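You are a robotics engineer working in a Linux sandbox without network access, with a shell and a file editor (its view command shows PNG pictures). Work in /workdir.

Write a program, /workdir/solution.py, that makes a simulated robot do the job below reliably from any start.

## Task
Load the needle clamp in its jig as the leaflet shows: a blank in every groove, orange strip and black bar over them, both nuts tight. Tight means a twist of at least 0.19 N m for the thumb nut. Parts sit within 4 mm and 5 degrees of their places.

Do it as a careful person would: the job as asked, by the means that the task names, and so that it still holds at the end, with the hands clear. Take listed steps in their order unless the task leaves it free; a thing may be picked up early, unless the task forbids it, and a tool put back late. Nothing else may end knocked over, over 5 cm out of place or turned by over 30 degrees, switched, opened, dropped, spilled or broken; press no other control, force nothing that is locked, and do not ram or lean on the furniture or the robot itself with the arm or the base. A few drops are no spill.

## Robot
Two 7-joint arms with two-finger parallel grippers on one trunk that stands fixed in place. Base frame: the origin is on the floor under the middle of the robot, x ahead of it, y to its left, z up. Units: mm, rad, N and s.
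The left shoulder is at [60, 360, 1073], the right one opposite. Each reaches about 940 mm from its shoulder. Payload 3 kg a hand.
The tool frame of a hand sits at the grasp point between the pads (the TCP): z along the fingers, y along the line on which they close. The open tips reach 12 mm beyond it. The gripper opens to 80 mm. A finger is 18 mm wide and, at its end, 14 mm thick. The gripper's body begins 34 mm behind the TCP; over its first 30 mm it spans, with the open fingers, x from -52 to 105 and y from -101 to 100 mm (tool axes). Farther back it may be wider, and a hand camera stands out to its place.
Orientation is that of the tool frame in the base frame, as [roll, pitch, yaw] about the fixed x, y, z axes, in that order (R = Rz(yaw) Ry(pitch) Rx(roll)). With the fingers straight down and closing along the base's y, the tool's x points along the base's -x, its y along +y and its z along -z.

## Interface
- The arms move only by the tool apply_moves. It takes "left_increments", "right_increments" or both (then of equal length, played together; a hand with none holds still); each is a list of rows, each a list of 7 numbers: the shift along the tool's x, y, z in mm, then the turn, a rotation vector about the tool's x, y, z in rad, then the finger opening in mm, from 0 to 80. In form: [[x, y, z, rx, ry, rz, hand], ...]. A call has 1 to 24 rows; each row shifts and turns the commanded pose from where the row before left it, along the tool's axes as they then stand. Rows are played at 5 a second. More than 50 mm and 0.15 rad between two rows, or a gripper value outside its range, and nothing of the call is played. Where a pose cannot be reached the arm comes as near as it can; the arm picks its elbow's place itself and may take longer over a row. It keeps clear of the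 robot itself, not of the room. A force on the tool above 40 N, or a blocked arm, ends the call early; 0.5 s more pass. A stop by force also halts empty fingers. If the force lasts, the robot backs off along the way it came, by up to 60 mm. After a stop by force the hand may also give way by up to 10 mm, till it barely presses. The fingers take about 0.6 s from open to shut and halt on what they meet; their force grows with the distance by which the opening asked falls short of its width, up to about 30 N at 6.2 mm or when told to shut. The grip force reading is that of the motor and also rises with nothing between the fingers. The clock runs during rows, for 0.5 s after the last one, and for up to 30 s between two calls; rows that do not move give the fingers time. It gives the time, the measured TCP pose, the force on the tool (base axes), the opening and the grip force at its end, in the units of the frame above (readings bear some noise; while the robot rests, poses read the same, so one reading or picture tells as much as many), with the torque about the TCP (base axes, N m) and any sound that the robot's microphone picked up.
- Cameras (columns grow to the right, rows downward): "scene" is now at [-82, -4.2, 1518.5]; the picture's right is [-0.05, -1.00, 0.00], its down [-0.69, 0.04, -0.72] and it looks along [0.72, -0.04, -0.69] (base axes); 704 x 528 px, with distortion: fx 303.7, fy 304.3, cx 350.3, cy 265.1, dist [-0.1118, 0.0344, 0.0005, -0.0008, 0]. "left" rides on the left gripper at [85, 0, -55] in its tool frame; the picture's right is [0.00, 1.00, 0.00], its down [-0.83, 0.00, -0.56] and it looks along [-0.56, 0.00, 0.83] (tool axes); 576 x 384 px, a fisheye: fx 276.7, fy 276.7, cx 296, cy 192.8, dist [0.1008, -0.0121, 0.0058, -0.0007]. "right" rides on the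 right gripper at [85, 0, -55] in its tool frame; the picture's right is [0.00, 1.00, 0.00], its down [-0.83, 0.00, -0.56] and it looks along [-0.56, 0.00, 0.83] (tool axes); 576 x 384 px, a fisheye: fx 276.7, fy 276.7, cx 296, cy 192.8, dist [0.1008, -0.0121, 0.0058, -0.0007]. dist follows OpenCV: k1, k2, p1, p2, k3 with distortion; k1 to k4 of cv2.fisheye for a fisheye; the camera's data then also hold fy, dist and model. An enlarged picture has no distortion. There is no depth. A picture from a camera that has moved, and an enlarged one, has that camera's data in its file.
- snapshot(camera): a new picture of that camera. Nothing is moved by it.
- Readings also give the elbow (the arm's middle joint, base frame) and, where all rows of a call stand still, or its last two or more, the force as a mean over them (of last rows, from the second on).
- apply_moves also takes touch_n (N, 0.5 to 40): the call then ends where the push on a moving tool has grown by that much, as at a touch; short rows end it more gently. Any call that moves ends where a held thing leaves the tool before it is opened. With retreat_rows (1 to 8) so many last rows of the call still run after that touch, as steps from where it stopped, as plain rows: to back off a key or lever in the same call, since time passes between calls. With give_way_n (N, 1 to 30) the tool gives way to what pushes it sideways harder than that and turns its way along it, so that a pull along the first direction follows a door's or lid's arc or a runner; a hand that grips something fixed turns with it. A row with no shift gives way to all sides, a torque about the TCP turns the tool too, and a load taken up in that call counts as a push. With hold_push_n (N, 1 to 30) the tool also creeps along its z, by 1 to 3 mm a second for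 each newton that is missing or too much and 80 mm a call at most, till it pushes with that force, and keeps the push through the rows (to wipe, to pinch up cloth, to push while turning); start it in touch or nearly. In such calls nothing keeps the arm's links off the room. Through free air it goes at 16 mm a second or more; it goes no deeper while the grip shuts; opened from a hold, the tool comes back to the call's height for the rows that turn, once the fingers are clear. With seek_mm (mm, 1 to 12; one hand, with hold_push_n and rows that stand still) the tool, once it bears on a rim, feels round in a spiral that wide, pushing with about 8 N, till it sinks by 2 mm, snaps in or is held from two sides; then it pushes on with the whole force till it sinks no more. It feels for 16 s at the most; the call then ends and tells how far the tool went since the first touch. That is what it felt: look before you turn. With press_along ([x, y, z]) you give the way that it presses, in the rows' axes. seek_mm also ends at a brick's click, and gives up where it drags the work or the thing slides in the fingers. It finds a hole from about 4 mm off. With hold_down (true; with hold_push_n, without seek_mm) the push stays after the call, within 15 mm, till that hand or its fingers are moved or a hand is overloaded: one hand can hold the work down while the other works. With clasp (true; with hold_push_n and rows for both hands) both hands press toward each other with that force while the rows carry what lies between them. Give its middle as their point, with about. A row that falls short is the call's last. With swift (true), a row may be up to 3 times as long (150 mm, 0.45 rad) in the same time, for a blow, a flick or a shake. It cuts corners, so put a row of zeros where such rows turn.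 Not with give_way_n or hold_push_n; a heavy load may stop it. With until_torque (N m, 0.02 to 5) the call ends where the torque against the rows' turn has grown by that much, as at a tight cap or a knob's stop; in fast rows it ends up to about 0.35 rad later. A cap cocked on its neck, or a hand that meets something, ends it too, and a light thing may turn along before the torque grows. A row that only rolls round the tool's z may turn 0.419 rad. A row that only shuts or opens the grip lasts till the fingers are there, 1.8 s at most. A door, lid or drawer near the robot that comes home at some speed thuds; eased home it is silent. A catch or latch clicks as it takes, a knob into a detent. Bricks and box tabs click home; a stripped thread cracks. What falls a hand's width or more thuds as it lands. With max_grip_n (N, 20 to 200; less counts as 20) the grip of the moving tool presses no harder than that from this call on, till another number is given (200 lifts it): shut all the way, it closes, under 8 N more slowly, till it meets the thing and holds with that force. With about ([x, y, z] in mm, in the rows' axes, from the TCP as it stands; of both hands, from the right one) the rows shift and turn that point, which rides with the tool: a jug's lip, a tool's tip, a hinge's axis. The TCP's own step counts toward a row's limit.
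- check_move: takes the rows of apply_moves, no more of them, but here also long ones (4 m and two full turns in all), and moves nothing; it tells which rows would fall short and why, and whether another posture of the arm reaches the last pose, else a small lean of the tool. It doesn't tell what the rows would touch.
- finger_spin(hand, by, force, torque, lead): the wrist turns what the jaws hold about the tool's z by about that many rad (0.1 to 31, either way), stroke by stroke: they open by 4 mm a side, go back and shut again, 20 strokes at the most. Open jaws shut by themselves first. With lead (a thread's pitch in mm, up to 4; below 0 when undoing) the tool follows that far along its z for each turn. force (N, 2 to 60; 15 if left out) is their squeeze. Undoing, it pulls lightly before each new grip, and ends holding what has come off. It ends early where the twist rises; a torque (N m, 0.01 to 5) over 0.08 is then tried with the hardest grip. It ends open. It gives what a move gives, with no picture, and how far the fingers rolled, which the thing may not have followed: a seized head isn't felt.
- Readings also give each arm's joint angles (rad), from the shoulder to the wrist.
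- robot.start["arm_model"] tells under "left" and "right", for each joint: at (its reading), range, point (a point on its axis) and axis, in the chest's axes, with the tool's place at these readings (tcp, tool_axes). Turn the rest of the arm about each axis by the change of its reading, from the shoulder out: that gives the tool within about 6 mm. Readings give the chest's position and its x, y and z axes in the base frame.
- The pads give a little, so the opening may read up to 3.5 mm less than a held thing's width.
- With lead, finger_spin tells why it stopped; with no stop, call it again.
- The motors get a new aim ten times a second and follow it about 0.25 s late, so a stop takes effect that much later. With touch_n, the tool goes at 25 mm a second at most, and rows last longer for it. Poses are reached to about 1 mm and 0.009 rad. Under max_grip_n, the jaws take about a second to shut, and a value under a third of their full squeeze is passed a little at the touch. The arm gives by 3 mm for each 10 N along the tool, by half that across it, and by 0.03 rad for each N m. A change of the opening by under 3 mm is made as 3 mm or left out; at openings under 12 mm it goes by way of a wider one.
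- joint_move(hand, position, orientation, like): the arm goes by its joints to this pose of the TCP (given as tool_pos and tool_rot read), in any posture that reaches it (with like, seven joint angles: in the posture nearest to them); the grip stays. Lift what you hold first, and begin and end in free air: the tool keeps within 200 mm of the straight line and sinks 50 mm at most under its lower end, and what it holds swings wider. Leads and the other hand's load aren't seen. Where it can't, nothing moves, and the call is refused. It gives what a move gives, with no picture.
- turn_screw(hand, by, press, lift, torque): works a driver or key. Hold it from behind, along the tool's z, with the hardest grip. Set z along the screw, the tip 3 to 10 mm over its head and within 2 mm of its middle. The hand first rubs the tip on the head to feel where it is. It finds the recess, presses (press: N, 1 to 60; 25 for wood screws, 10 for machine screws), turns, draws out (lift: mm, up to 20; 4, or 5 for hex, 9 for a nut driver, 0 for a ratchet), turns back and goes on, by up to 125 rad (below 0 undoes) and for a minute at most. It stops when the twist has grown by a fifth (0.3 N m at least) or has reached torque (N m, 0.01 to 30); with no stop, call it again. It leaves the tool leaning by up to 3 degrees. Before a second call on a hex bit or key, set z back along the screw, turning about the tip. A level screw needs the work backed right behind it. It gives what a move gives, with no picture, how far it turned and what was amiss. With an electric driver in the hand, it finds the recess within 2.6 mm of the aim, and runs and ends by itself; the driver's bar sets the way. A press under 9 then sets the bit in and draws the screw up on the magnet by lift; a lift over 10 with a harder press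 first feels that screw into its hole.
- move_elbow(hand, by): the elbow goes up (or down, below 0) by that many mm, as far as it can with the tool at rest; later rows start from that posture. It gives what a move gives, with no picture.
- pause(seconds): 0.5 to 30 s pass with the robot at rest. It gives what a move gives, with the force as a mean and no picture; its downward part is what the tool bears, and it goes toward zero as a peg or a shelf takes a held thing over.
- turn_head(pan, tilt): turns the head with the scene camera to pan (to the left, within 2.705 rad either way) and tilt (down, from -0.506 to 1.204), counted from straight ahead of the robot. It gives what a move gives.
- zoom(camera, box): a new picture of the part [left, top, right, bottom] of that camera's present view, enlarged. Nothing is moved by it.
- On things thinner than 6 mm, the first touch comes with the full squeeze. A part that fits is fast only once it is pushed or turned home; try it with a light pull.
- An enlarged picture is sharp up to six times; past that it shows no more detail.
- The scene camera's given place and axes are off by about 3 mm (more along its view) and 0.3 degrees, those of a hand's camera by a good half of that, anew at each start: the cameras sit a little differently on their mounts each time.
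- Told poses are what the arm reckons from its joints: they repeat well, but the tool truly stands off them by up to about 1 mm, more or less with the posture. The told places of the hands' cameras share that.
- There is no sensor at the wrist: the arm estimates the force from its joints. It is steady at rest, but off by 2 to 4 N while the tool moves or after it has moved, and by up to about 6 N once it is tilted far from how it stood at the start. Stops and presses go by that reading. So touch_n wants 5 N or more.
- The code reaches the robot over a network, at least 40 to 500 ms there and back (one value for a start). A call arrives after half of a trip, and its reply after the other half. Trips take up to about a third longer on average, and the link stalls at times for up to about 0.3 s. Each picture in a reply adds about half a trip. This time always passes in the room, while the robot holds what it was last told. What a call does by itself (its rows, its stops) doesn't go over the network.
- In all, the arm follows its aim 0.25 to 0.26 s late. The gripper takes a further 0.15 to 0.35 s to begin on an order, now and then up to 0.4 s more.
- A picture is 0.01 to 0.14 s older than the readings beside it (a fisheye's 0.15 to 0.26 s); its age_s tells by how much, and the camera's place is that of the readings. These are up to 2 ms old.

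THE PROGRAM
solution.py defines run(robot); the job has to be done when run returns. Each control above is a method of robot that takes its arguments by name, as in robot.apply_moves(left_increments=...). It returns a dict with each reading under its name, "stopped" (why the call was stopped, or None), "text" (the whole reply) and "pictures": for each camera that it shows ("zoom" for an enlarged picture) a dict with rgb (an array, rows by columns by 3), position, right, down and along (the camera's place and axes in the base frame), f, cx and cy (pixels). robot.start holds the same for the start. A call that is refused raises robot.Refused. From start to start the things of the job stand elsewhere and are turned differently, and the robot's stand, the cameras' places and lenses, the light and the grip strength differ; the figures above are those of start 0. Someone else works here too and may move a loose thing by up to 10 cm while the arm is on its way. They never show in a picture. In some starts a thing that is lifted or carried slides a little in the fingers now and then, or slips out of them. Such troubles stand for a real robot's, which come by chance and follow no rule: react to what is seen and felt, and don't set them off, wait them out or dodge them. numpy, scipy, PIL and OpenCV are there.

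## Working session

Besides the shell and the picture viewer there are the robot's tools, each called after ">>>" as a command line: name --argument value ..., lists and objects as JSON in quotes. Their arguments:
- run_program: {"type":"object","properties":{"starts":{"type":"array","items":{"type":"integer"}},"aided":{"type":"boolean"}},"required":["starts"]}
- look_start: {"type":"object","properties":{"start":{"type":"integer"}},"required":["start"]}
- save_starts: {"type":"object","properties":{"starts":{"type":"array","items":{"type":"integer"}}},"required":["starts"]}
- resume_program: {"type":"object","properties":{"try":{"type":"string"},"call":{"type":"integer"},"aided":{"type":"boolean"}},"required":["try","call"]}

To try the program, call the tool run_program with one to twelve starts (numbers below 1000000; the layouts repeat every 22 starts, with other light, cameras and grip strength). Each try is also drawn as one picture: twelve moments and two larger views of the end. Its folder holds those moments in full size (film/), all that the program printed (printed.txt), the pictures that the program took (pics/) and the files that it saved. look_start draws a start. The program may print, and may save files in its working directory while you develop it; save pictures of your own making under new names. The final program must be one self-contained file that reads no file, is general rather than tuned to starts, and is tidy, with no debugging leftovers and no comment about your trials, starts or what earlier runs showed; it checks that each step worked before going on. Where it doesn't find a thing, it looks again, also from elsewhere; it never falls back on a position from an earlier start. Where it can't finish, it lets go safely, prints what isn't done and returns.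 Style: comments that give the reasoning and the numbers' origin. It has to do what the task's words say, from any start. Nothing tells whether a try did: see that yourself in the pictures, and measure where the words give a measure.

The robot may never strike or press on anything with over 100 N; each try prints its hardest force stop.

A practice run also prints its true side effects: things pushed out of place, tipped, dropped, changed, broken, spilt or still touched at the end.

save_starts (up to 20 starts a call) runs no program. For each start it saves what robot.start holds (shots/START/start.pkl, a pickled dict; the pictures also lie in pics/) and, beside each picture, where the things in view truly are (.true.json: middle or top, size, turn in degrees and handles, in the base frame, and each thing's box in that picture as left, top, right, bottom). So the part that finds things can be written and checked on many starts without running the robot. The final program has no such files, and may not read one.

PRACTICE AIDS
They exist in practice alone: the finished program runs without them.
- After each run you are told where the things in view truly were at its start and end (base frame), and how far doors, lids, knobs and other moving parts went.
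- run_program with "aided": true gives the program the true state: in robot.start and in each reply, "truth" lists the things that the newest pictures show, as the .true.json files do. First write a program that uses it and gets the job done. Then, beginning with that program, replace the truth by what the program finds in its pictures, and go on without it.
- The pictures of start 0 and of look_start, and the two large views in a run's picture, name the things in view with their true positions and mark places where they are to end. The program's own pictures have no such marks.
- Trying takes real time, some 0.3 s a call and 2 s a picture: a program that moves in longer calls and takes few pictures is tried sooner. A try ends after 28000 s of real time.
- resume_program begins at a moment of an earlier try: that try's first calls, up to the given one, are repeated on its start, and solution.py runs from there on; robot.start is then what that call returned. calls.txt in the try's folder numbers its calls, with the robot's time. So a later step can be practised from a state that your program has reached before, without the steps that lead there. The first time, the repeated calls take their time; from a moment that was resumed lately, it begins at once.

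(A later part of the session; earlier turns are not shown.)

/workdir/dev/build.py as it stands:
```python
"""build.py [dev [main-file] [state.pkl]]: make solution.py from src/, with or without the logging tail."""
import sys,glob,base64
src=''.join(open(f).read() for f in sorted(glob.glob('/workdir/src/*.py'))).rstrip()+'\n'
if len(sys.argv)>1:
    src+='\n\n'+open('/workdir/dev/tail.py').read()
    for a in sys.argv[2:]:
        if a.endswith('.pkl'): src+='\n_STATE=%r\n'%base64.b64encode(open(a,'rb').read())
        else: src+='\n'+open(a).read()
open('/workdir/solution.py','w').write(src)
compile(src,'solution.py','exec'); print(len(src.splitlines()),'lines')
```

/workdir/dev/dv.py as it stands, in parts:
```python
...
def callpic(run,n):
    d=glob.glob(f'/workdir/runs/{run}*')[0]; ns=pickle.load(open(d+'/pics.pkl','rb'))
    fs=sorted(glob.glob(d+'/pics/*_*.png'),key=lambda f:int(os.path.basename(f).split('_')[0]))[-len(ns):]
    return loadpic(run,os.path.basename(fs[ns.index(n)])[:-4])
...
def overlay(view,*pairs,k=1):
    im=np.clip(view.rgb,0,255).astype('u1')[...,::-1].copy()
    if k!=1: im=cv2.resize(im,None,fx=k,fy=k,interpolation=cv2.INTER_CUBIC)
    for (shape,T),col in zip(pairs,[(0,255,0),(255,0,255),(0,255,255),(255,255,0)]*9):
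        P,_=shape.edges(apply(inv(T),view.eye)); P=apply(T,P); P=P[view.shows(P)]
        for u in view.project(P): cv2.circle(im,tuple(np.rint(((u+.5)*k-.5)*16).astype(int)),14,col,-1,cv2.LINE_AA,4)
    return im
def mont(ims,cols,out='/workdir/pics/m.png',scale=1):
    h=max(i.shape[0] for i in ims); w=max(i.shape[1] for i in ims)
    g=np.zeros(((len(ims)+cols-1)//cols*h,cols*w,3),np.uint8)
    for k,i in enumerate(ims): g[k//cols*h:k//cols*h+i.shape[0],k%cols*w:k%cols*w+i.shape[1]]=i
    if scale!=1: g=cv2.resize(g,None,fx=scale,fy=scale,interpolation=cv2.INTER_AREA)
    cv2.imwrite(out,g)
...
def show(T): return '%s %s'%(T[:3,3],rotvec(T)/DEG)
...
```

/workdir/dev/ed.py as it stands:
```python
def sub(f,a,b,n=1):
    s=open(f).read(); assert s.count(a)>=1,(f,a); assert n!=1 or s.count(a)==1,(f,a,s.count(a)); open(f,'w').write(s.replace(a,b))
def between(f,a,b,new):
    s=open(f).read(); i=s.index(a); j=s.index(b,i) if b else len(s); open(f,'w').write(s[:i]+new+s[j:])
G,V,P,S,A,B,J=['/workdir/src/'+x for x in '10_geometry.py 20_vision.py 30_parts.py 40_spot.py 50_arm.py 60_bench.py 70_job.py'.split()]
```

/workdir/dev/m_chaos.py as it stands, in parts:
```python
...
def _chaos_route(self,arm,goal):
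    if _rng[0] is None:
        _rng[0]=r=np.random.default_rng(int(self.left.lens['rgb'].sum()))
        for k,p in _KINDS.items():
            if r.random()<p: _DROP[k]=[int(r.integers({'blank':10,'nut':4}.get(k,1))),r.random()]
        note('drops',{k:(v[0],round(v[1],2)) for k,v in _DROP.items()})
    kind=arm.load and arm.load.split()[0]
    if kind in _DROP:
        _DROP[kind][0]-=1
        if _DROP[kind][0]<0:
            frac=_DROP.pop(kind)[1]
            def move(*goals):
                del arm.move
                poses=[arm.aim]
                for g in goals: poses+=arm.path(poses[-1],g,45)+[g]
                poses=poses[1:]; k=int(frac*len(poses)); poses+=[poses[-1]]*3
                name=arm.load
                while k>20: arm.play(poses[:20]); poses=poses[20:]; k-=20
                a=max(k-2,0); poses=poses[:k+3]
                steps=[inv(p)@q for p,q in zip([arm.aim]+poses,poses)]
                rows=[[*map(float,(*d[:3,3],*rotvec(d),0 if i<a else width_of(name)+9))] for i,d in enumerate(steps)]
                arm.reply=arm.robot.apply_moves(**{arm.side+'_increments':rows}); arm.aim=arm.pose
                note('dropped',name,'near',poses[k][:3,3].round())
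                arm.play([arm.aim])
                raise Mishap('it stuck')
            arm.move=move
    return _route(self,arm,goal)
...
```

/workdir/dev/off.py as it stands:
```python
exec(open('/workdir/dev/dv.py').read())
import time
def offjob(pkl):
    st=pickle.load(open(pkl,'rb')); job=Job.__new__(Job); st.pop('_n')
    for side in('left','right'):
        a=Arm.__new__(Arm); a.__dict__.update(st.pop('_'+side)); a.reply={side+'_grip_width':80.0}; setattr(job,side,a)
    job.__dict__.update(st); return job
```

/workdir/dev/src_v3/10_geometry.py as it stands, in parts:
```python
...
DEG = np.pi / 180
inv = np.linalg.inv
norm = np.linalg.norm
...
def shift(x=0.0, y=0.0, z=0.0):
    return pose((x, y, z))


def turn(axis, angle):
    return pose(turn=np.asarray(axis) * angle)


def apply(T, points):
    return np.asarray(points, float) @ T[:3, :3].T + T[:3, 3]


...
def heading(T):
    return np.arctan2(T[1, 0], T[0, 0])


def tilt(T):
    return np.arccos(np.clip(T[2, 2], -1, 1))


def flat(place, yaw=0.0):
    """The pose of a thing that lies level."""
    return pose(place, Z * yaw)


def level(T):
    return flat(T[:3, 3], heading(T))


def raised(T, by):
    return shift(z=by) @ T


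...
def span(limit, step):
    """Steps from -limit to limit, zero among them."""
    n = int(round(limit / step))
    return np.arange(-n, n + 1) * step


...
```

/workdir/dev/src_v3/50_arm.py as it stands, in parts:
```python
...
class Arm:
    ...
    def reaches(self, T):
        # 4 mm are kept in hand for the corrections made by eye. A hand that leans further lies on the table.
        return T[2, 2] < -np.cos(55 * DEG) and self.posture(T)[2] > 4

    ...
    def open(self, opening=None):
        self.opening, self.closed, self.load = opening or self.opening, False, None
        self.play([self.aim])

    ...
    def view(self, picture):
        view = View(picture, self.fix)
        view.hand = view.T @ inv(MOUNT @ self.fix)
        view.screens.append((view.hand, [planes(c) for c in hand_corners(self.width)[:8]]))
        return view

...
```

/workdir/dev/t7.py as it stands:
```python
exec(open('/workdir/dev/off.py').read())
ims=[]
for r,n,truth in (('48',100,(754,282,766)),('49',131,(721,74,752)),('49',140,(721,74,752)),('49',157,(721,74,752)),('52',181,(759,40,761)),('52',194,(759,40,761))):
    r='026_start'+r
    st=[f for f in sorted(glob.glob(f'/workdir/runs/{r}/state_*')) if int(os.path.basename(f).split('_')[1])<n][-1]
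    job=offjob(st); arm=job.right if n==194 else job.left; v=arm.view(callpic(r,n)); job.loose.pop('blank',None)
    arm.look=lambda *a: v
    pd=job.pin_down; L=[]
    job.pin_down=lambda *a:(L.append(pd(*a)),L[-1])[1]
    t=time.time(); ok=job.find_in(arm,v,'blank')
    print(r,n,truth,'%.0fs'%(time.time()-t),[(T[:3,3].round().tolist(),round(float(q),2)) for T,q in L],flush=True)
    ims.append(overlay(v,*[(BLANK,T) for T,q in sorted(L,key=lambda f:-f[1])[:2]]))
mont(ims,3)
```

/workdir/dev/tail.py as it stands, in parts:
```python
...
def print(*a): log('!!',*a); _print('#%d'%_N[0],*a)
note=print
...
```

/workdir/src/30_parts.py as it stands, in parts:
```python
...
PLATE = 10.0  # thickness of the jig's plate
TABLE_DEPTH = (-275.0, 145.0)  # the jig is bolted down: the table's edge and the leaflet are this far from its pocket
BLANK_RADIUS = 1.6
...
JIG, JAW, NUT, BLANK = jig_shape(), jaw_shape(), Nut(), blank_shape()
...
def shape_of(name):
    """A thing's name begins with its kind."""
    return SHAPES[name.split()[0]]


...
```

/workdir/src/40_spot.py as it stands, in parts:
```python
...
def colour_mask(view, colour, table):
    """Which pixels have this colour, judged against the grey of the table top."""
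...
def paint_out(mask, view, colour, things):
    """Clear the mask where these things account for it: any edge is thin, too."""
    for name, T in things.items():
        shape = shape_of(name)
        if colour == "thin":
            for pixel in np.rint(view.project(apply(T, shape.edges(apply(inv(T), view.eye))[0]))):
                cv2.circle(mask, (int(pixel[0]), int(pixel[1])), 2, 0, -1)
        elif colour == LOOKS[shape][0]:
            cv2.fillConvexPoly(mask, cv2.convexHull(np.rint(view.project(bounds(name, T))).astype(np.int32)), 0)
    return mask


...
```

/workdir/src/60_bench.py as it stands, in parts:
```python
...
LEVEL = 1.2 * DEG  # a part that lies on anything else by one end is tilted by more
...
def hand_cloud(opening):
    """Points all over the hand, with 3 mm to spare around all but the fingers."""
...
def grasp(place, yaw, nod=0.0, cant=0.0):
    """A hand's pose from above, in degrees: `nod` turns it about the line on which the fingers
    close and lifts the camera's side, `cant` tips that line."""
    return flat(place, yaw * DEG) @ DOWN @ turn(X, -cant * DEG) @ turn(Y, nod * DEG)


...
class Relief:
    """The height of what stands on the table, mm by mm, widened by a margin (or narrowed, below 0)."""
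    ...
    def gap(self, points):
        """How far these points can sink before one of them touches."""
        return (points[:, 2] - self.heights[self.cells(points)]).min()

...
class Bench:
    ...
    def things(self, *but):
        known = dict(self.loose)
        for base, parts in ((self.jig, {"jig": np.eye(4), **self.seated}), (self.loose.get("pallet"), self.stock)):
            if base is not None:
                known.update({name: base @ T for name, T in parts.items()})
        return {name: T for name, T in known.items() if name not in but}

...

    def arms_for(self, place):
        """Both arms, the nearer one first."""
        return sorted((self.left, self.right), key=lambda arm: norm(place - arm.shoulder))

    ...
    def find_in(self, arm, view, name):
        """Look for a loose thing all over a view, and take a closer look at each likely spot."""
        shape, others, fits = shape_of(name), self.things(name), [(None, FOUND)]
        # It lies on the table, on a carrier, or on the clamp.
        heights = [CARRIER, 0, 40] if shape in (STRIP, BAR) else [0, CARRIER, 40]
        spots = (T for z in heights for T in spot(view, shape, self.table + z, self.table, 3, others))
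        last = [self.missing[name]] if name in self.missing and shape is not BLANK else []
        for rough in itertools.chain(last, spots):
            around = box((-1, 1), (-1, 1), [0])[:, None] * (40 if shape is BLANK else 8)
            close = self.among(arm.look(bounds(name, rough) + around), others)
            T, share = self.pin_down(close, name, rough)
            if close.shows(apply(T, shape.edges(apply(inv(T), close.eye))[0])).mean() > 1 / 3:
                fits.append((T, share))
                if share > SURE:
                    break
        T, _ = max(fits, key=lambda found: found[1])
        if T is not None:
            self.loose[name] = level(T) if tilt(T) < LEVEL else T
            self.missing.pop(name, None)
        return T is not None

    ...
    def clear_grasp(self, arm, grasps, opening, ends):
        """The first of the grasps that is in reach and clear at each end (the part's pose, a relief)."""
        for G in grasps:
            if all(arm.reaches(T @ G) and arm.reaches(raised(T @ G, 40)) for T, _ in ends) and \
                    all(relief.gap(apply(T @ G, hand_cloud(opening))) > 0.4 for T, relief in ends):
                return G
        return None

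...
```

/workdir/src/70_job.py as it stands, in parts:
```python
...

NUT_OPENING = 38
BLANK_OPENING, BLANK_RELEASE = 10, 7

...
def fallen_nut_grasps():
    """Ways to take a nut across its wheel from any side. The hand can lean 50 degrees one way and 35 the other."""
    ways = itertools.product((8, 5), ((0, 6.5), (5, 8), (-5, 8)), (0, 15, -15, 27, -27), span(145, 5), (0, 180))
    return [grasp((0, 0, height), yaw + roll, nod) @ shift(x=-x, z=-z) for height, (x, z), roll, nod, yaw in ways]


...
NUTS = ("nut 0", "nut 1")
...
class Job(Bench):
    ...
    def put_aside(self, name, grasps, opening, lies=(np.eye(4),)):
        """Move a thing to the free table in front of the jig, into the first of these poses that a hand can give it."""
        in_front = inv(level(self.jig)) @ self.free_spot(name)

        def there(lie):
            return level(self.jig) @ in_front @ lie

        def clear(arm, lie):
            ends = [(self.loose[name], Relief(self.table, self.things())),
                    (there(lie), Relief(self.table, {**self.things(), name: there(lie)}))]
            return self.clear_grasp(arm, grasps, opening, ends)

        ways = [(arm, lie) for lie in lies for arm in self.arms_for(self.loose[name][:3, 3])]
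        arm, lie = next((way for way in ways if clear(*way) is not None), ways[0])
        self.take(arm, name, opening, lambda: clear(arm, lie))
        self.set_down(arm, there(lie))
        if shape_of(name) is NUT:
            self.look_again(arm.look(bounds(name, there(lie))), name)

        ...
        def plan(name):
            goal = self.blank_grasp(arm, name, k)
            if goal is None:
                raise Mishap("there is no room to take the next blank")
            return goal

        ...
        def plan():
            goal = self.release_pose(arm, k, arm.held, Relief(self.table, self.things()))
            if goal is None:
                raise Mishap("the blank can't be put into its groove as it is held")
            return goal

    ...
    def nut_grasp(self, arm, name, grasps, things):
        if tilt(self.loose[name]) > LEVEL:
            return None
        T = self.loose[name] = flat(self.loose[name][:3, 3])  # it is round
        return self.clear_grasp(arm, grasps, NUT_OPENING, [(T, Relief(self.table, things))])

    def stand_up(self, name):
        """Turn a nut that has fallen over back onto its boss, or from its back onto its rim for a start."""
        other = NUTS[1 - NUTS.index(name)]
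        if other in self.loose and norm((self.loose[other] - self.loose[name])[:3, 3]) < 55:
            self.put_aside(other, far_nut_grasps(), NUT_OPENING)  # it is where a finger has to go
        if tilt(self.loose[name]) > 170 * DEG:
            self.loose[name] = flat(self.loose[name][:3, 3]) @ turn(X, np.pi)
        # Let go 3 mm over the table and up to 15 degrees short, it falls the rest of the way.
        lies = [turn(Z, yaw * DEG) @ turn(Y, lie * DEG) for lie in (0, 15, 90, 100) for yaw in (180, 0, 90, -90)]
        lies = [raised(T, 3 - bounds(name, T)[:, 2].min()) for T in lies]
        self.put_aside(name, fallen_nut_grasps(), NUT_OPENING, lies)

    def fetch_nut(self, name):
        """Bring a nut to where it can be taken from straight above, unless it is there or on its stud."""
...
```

View /workdir/pics/m.png

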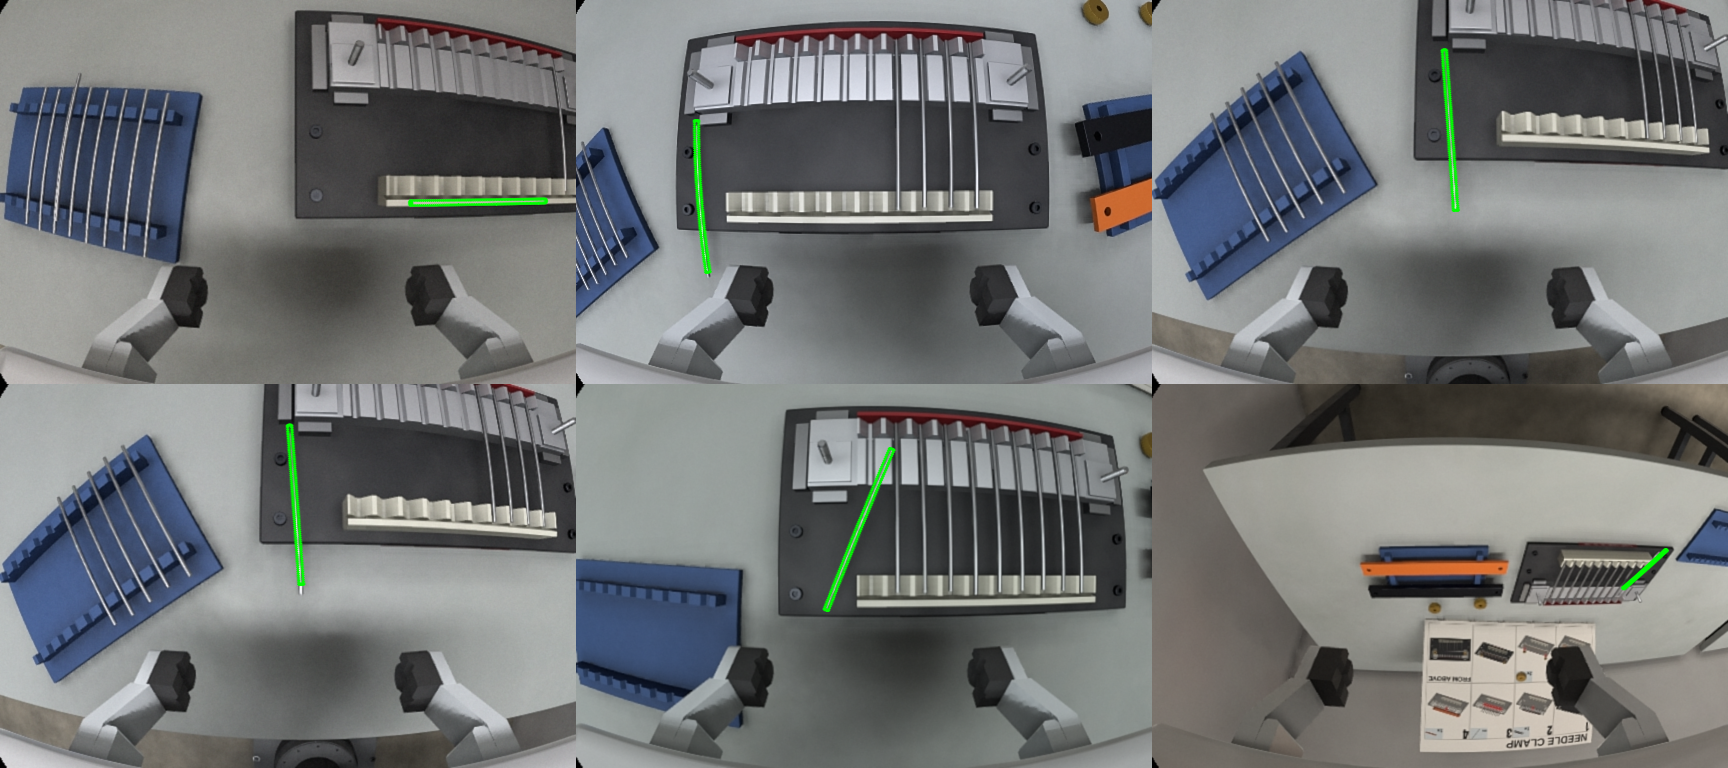

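```bash
cd /workdir && sed -i 's/int(pixel\[1\])), 2, 0, -1)/int(pixel[1])), 2 if shape is BLANK else 4, 0, -1)/' src/40_spot.py && python dev/t7.py; cat > dev/t4.py <<'E'
exec(open('/workdir/dev/off.py').read())
job=offjob('/workdir/runs/026_start48/state_093_load_blank.pkl'); v=job.left.view(callpic('026_start48',100))
m=colour_mask(v,'thin',job.table); a=m.copy(); paint_out(m,v,'thin',job.things('blank'))
mont([cv2.resize(x[40:300,0:260],None,fx=2,fy=2) for x in (overlay(v,*[(shape_of(k),T) for k,T in job.things('blank').items() if 'slot' in k]),np.dstack([a*255]*3).astype('u1'),np.dstack([m*255]*3).astype('u1'))],3)
E
python dev/t4.py
```

```text
026_start48 100 (754, 282, 766) 4s [([742.0, 282.0, 767.0], 0.97)]
026_start49 131 (721, 74, 752) 4s [([726.0, 75.0, 752.0], 0.91)]
026_start49 140 (721, 74, 752) 5s [([728.0, 74.0, 752.0], 0.89)]
026_start49 157 (721, 74, 752) 5s [([730.0, 74.0, 751.0], 0.94)]
026_start52 181 (759, 40, 761) 5s [([759.0, 41.0, 761.0], 0.97)]
026_start52 194 (759, 40, 761) 4s [([946.0, -278.0, 742.0], 0.96)]
```

View /workdir/pics/m.png

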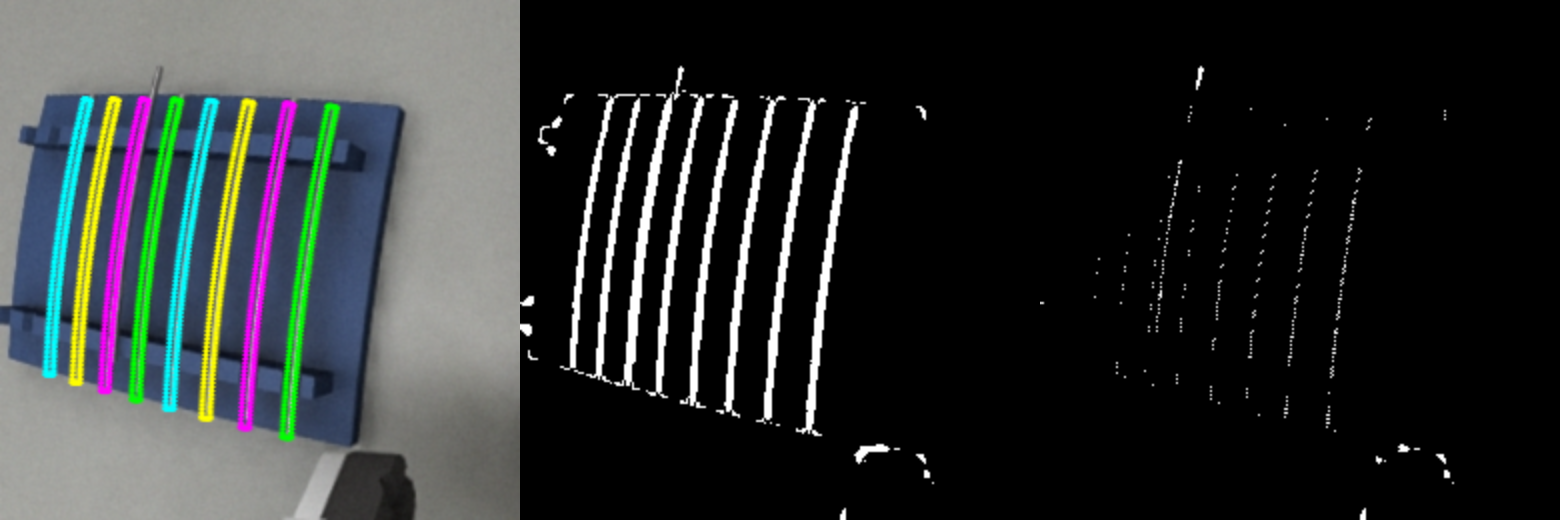

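```bash
cd /workdir && sed -i 's/TABLE_DEPTH = (-275.0, 145.0)/TABLE_DEPTH = (-275.0, 125.0)/' src/30_parts.py && cat > dev/t6.py <<'E'
exec(open('/workdir/dev/off.py').read())
job=offjob(sorted(glob.glob('/workdir/runs/026_start55/state_3*'))[-1]); job.missing.clear()
class Done(Exception): pass
def take(arm,name,opening,plan):
    G=plan(); 
    if G is None: print('  no room'); raise Done
    T=job.loose[name]@G; print('  ',arm.side,'take',show(T),'lean %.0f'%(180-tilt(T)/DEG)); arm.held=inv(G); arm.load=name
def set_down(arm,T): print('   put',show(T),'tilt %.0f'%(tilt(T)/DEG),'lean %.0f'%(180-tilt(T@inv(arm.held))/DEG)); raise Done
job.take,job.set_down=take,set_down
def lying(c,yaw,lie): return flat(c,yaw*DEG)@turn(Y,lie*DEG)@shift(z=-6.5)
t=job.table
for tag,T in (('on blanks',lying((761,9,770.7),-89,33)),('back',lying((656,-112,t+6.5),0,180)),('back edge',lying((569,-66,t+6.5),0,180)),('rim',lying((653,-85,t+12.9),40,90)),('rim',lying((670,-61,t+12.9),-100,90)),('rim',lying((670,-61,t+12.9),170,90)),('upright on blanks',lying((761,-50,771.7),0,0))):
    print(tag); job.loose['nut 1']=T; job.seated.pop('nut 1',None); t0=time.time()
    try: job.fetch_nut('nut 1')
    except Done: pass
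    print('   %.0fs'%(time.time()-t0),flush=True)
E
python dev/t6.py
```

```text
on blanks
  no room
   12s
back
   right take [ 655.51 -112.    757.35] [ -0. 145.  -0.] lean 35
   put [636.56 -49.46 757.61] [  0.23 100.    -0.19] tilt 100 lean 45
   5s
back edge
   right take [568.51 -66.   757.35] [ -0. 145.  -0.] lean 35
   put [636.56 -49.46 757.61] [  0.23 100.    -0.19] tilt 100 lean 45
   6s
rim
   right take [652.45 -85.46 758.94] [-55.04 151.22   9.7 ] lean 20
   put [636.56 -49.46 755.63] [-127.15    0.29  127.15] tilt 90 lean 20
   5s
rim
  no room
   16s
rim
   right take [664.41 -60.01 757.81] [165.38 -14.47  60.19] lean 40
   put [636.56 -49.46 745.49] [ 0.03 15.   -0.26] tilt 15 lean 35
   4s
upright on blanks
   right take [757.75 -50.   782.09] [173.87  -0.    46.59] lean 30
   put [636.56 -49.46 739.93] [ 0.    0.   -0.26] tilt 0 lean 30
   0s
```

```bash
cd /workdir && sed -i 's/self.put_aside(name, fallen_nut_grasps(), NUT_OPENING, lies)/self.put_aside(name, fallen_nut_grasps(), 30, lies)/' src/70_job.py && python dev/t6.py
```

```text
on blanks
  no room
   14s
back
  no room
   9s
back edge
  no room
   9s
rim
  no room
   25s
rim
  no room
   18s
rim
  no room
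   26s
upright on blanks
   right take [757.75 -50.   782.09] [173.87  -0.    46.59] lean 30
   put [636.56 -49.46 739.93] [ 0.    0.   -0.26] tilt 0 lean 30
   0s
```

```bash
cd /workdir && sed -i 's/fallen_nut_grasps(), 30, lies)/fallen_nut_grasps(), 32, lies)/' src/70_job.py && python dev/t6.py
```

```text
on blanks
  no room
   26s
back
   right take [ 655.51 -112.    757.35] [ -0. 145.  -0.] lean 35
   put [636.56 -49.46 757.61] [  0.23 100.    -0.19] tilt 100 lean 45
   12s
back edge
   right take [568.51 -66.   757.35] [ -0. 145.  -0.] lean 35
   put [636.56 -49.46 757.61] [  0.23 100.    -0.19] tilt 100 lean 45
   7s
rim
  no room
   23s
rim
  no room
   23s
rim
   right take [663.6  -59.87 760.83] [ 15.69 179.32   0.  ] lean 0
   put [636.56 -49.46 755.63] [-127.15    0.29  127.15] tilt 90 lean 0
   9s
upright on blanks
   right take [757.75 -50.   782.09] [173.87  -0.    46.59] lean 30
   put [636.56 -49.46 739.93] [ 0.    0.   -0.26] tilt 0 lean 30
   0s
```

```bash
cd /workdir && cat > /tmp/e.py <<'E'
exec(open('dev/ed.py').read())
between(J,'        def clear(arm, lie):','        ways = [(arm, lie)','''        def relief(T):  # a nut is between the fingers; a long part may be in the hand's way itself
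            return Relief(self.table, self.things(name) if name in NUTS else {**self.things(), name: T})

        def clear(arm, lie):
            return self.clear_grasp(arm, grasps, opening, [(T, relief(T)) for T in (self.loose[name], there(lie))])

''')
sub(J,'fallen_nut_grasps(), 32, lies)','fallen_nut_grasps(), 31, lies)')
E
python /tmp/e.py; python dev/t6.py
```

```text
on blanks
  no room
   16s
back
   right take [ 655.51 -112.    757.35] [ -0. 145.  -0.] lean 35
   put [636.56 -49.46 757.61] [  0.23 100.    -0.19] tilt 100 lean 45
   6s
back edge
   right take [568.51 -66.   757.35] [ -0. 145.  -0.] lean 35
   put [636.56 -49.46 757.61] [  0.23 100.    -0.19] tilt 100 lean 45
   7s
rim
   right take [652.45 -85.46 758.94] [-55.04 151.22   9.7 ] lean 20
   put [636.56 -49.46 755.63] [-127.15    0.29  127.15] tilt 90 lean 20
   5s
rim
   right take [667.92 -59.35 761.54] [-104.28  119.99   -2.58] lean 21
   put [636.56 -49.46 755.63] [-127.15    0.29  127.15] tilt 90 lean 21
   5s
rim
   right take [664.41 -60.01 757.81] [165.38 -14.47  60.19] lean 40
   put [636.56 -49.46 745.49] [ 0.03 15.   -0.26] tilt 15 lean 35
   4s
upright on blanks
   right take [757.75 -50.   782.09] [173.87  -0.    46.59] lean 30
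   put [636.56 -49.46 739.93] [ 0.    0.   -0.26] tilt 0 lean 30
   0s
```

```bash
cd /workdir && cat > dev/t4.py <<'E'
exec(open('/workdir/dev/off.py').read())
job=offjob(sorted(glob.glob('/workdir/runs/026_start55/state_3*'))[-1]); job.missing.clear()
T=flat((761,9,770.7),-89*DEG)@turn(Y,33*DEG)@shift(z=-6.5); rel=Relief(job.table,job.things('nut 1'))
for z in (6.5,8,10,11.5):
    G=[grasp((0,0,h),yaw+roll,nod)@shift(x=0,z=-z) for h in (8,5) for roll in (0,15,-15,27,-27) for nod in span(145,5) for yaw in (0,180)]
    for arm in (job.left,job.right):
        g=[rel.gap(apply(T@g,hand_cloud(31))) for g in G if arm.reaches(T@g) and arm.reaches(raised(T@g,40))]
        print(z,arm.side,len(g),np.sort(g)[-4:])
E
python dev/t4.py
```

```text
6.5 left 130 [-5.8  -5.61 -5.05 -4.87]
6.5 right 208 [-6.47 -5.79 -5.05 -4.87]
8 left 130 [-4.84 -4.13 -3.56 -3.37]
8 right 208 [-5.01 -4.31 -3.56 -3.37]
10 left 131 [-2.89 -2.14 -1.56 -1.37]
10 right 208 [-3.06 -2.32 -1.56 -1.37]
11.5 left 131 [-1.42 -0.65 -0.06  0.13]
11.5 right 208 [-1.6  -0.84 -0.06  0.13]
```

```bash
cd /workdir && cat > /tmp/e.py <<'E'
exec(open('dev/ed.py').read())
sub(B,'''    def arms_for(self, place):''','''    def note(self, name, T):
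        """Keep a fitted pose, less the slight tilt that any fit has. An upright nut is the same from all sides."""
        if tilt(T) < LEVEL:
            T = flat(T[:3, 3], 0 if shape_of(name) is NUT else heading(T))
        self.loose[name] = T
        self.missing.pop(name, None)

    def arms_for(self, place):''')
sub(B,'''            self.loose[name] = level(T) if tilt(T) < LEVEL else T
            self.missing.pop(name, None)
        return T is not None''','''            self.note(name, T)
        return T is not None''')
sub(B,'''        self.loose[name] = level(T) if tilt(T) < LEVEL else T

    def register''','''        self.note(name, T)

    def register''')
between(J,'''        if tilt(self.loose[name]) > LEVEL:
            return None''','''    def stand_up''','''        T = self.loose[name]
        return None if tilt(T) > LEVEL else self.clear_grasp(arm, grasps, NUT_OPENING, [(T, Relief(self.table, things))])

''')
sub(J,'''        if other in self.loose and norm((self.loose[other] - self.loose[name])[:3, 3]) < 55:
''','''        near = other in self.loose and norm((self.loose[other] - self.loose[name])[:3, 3]) < 55
        if near and tilt(self.loose[other]) < LEVEL:
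''')
sub(J,'NUT_OPENING = 38\n','NUT_OPENING, FALLEN_NUT_OPENING = 38, 31  # a fallen nut may lie close by other things\n')
sub(J,'fallen_nut_grasps(), 31, lies)','fallen_nut_grasps(), FALLEN_NUT_OPENING, lies)')
E
python /tmp/e.py; sed -i "1s/.*/_KINDS={'jaw':0.15,'strip':0.15,'bar':0.15,'blank':0.8,'nut':1.0}/" dev/m_chaos.py; sed -i 's/r.random()\]$/0.15+0.7*r.random()]/' dev/m_chaos.py; head -7 dev/m_chaos.py; python dev/build.py dev dev/m_chaos.py
```

```text
_KINDS={'jaw':0.15,'strip':0.15,'bar':0.15,'blank':0.8,'nut':1.0}
_rng=[None]; _DROP={}; _route=Bench.route
def _chaos_route(self,arm,goal):
    if _rng[0] is None:
        _rng[0]=r=np.random.default_rng(int(self.left.lens['rgb'].sum()))
        for k,p in _KINDS.items():
            if r.random()<p: _DROP[k]=[int(r.integers({'blank':10,'nut':4}.get(k,1))),0.15+0.7*r.random()]
1979 lines
```

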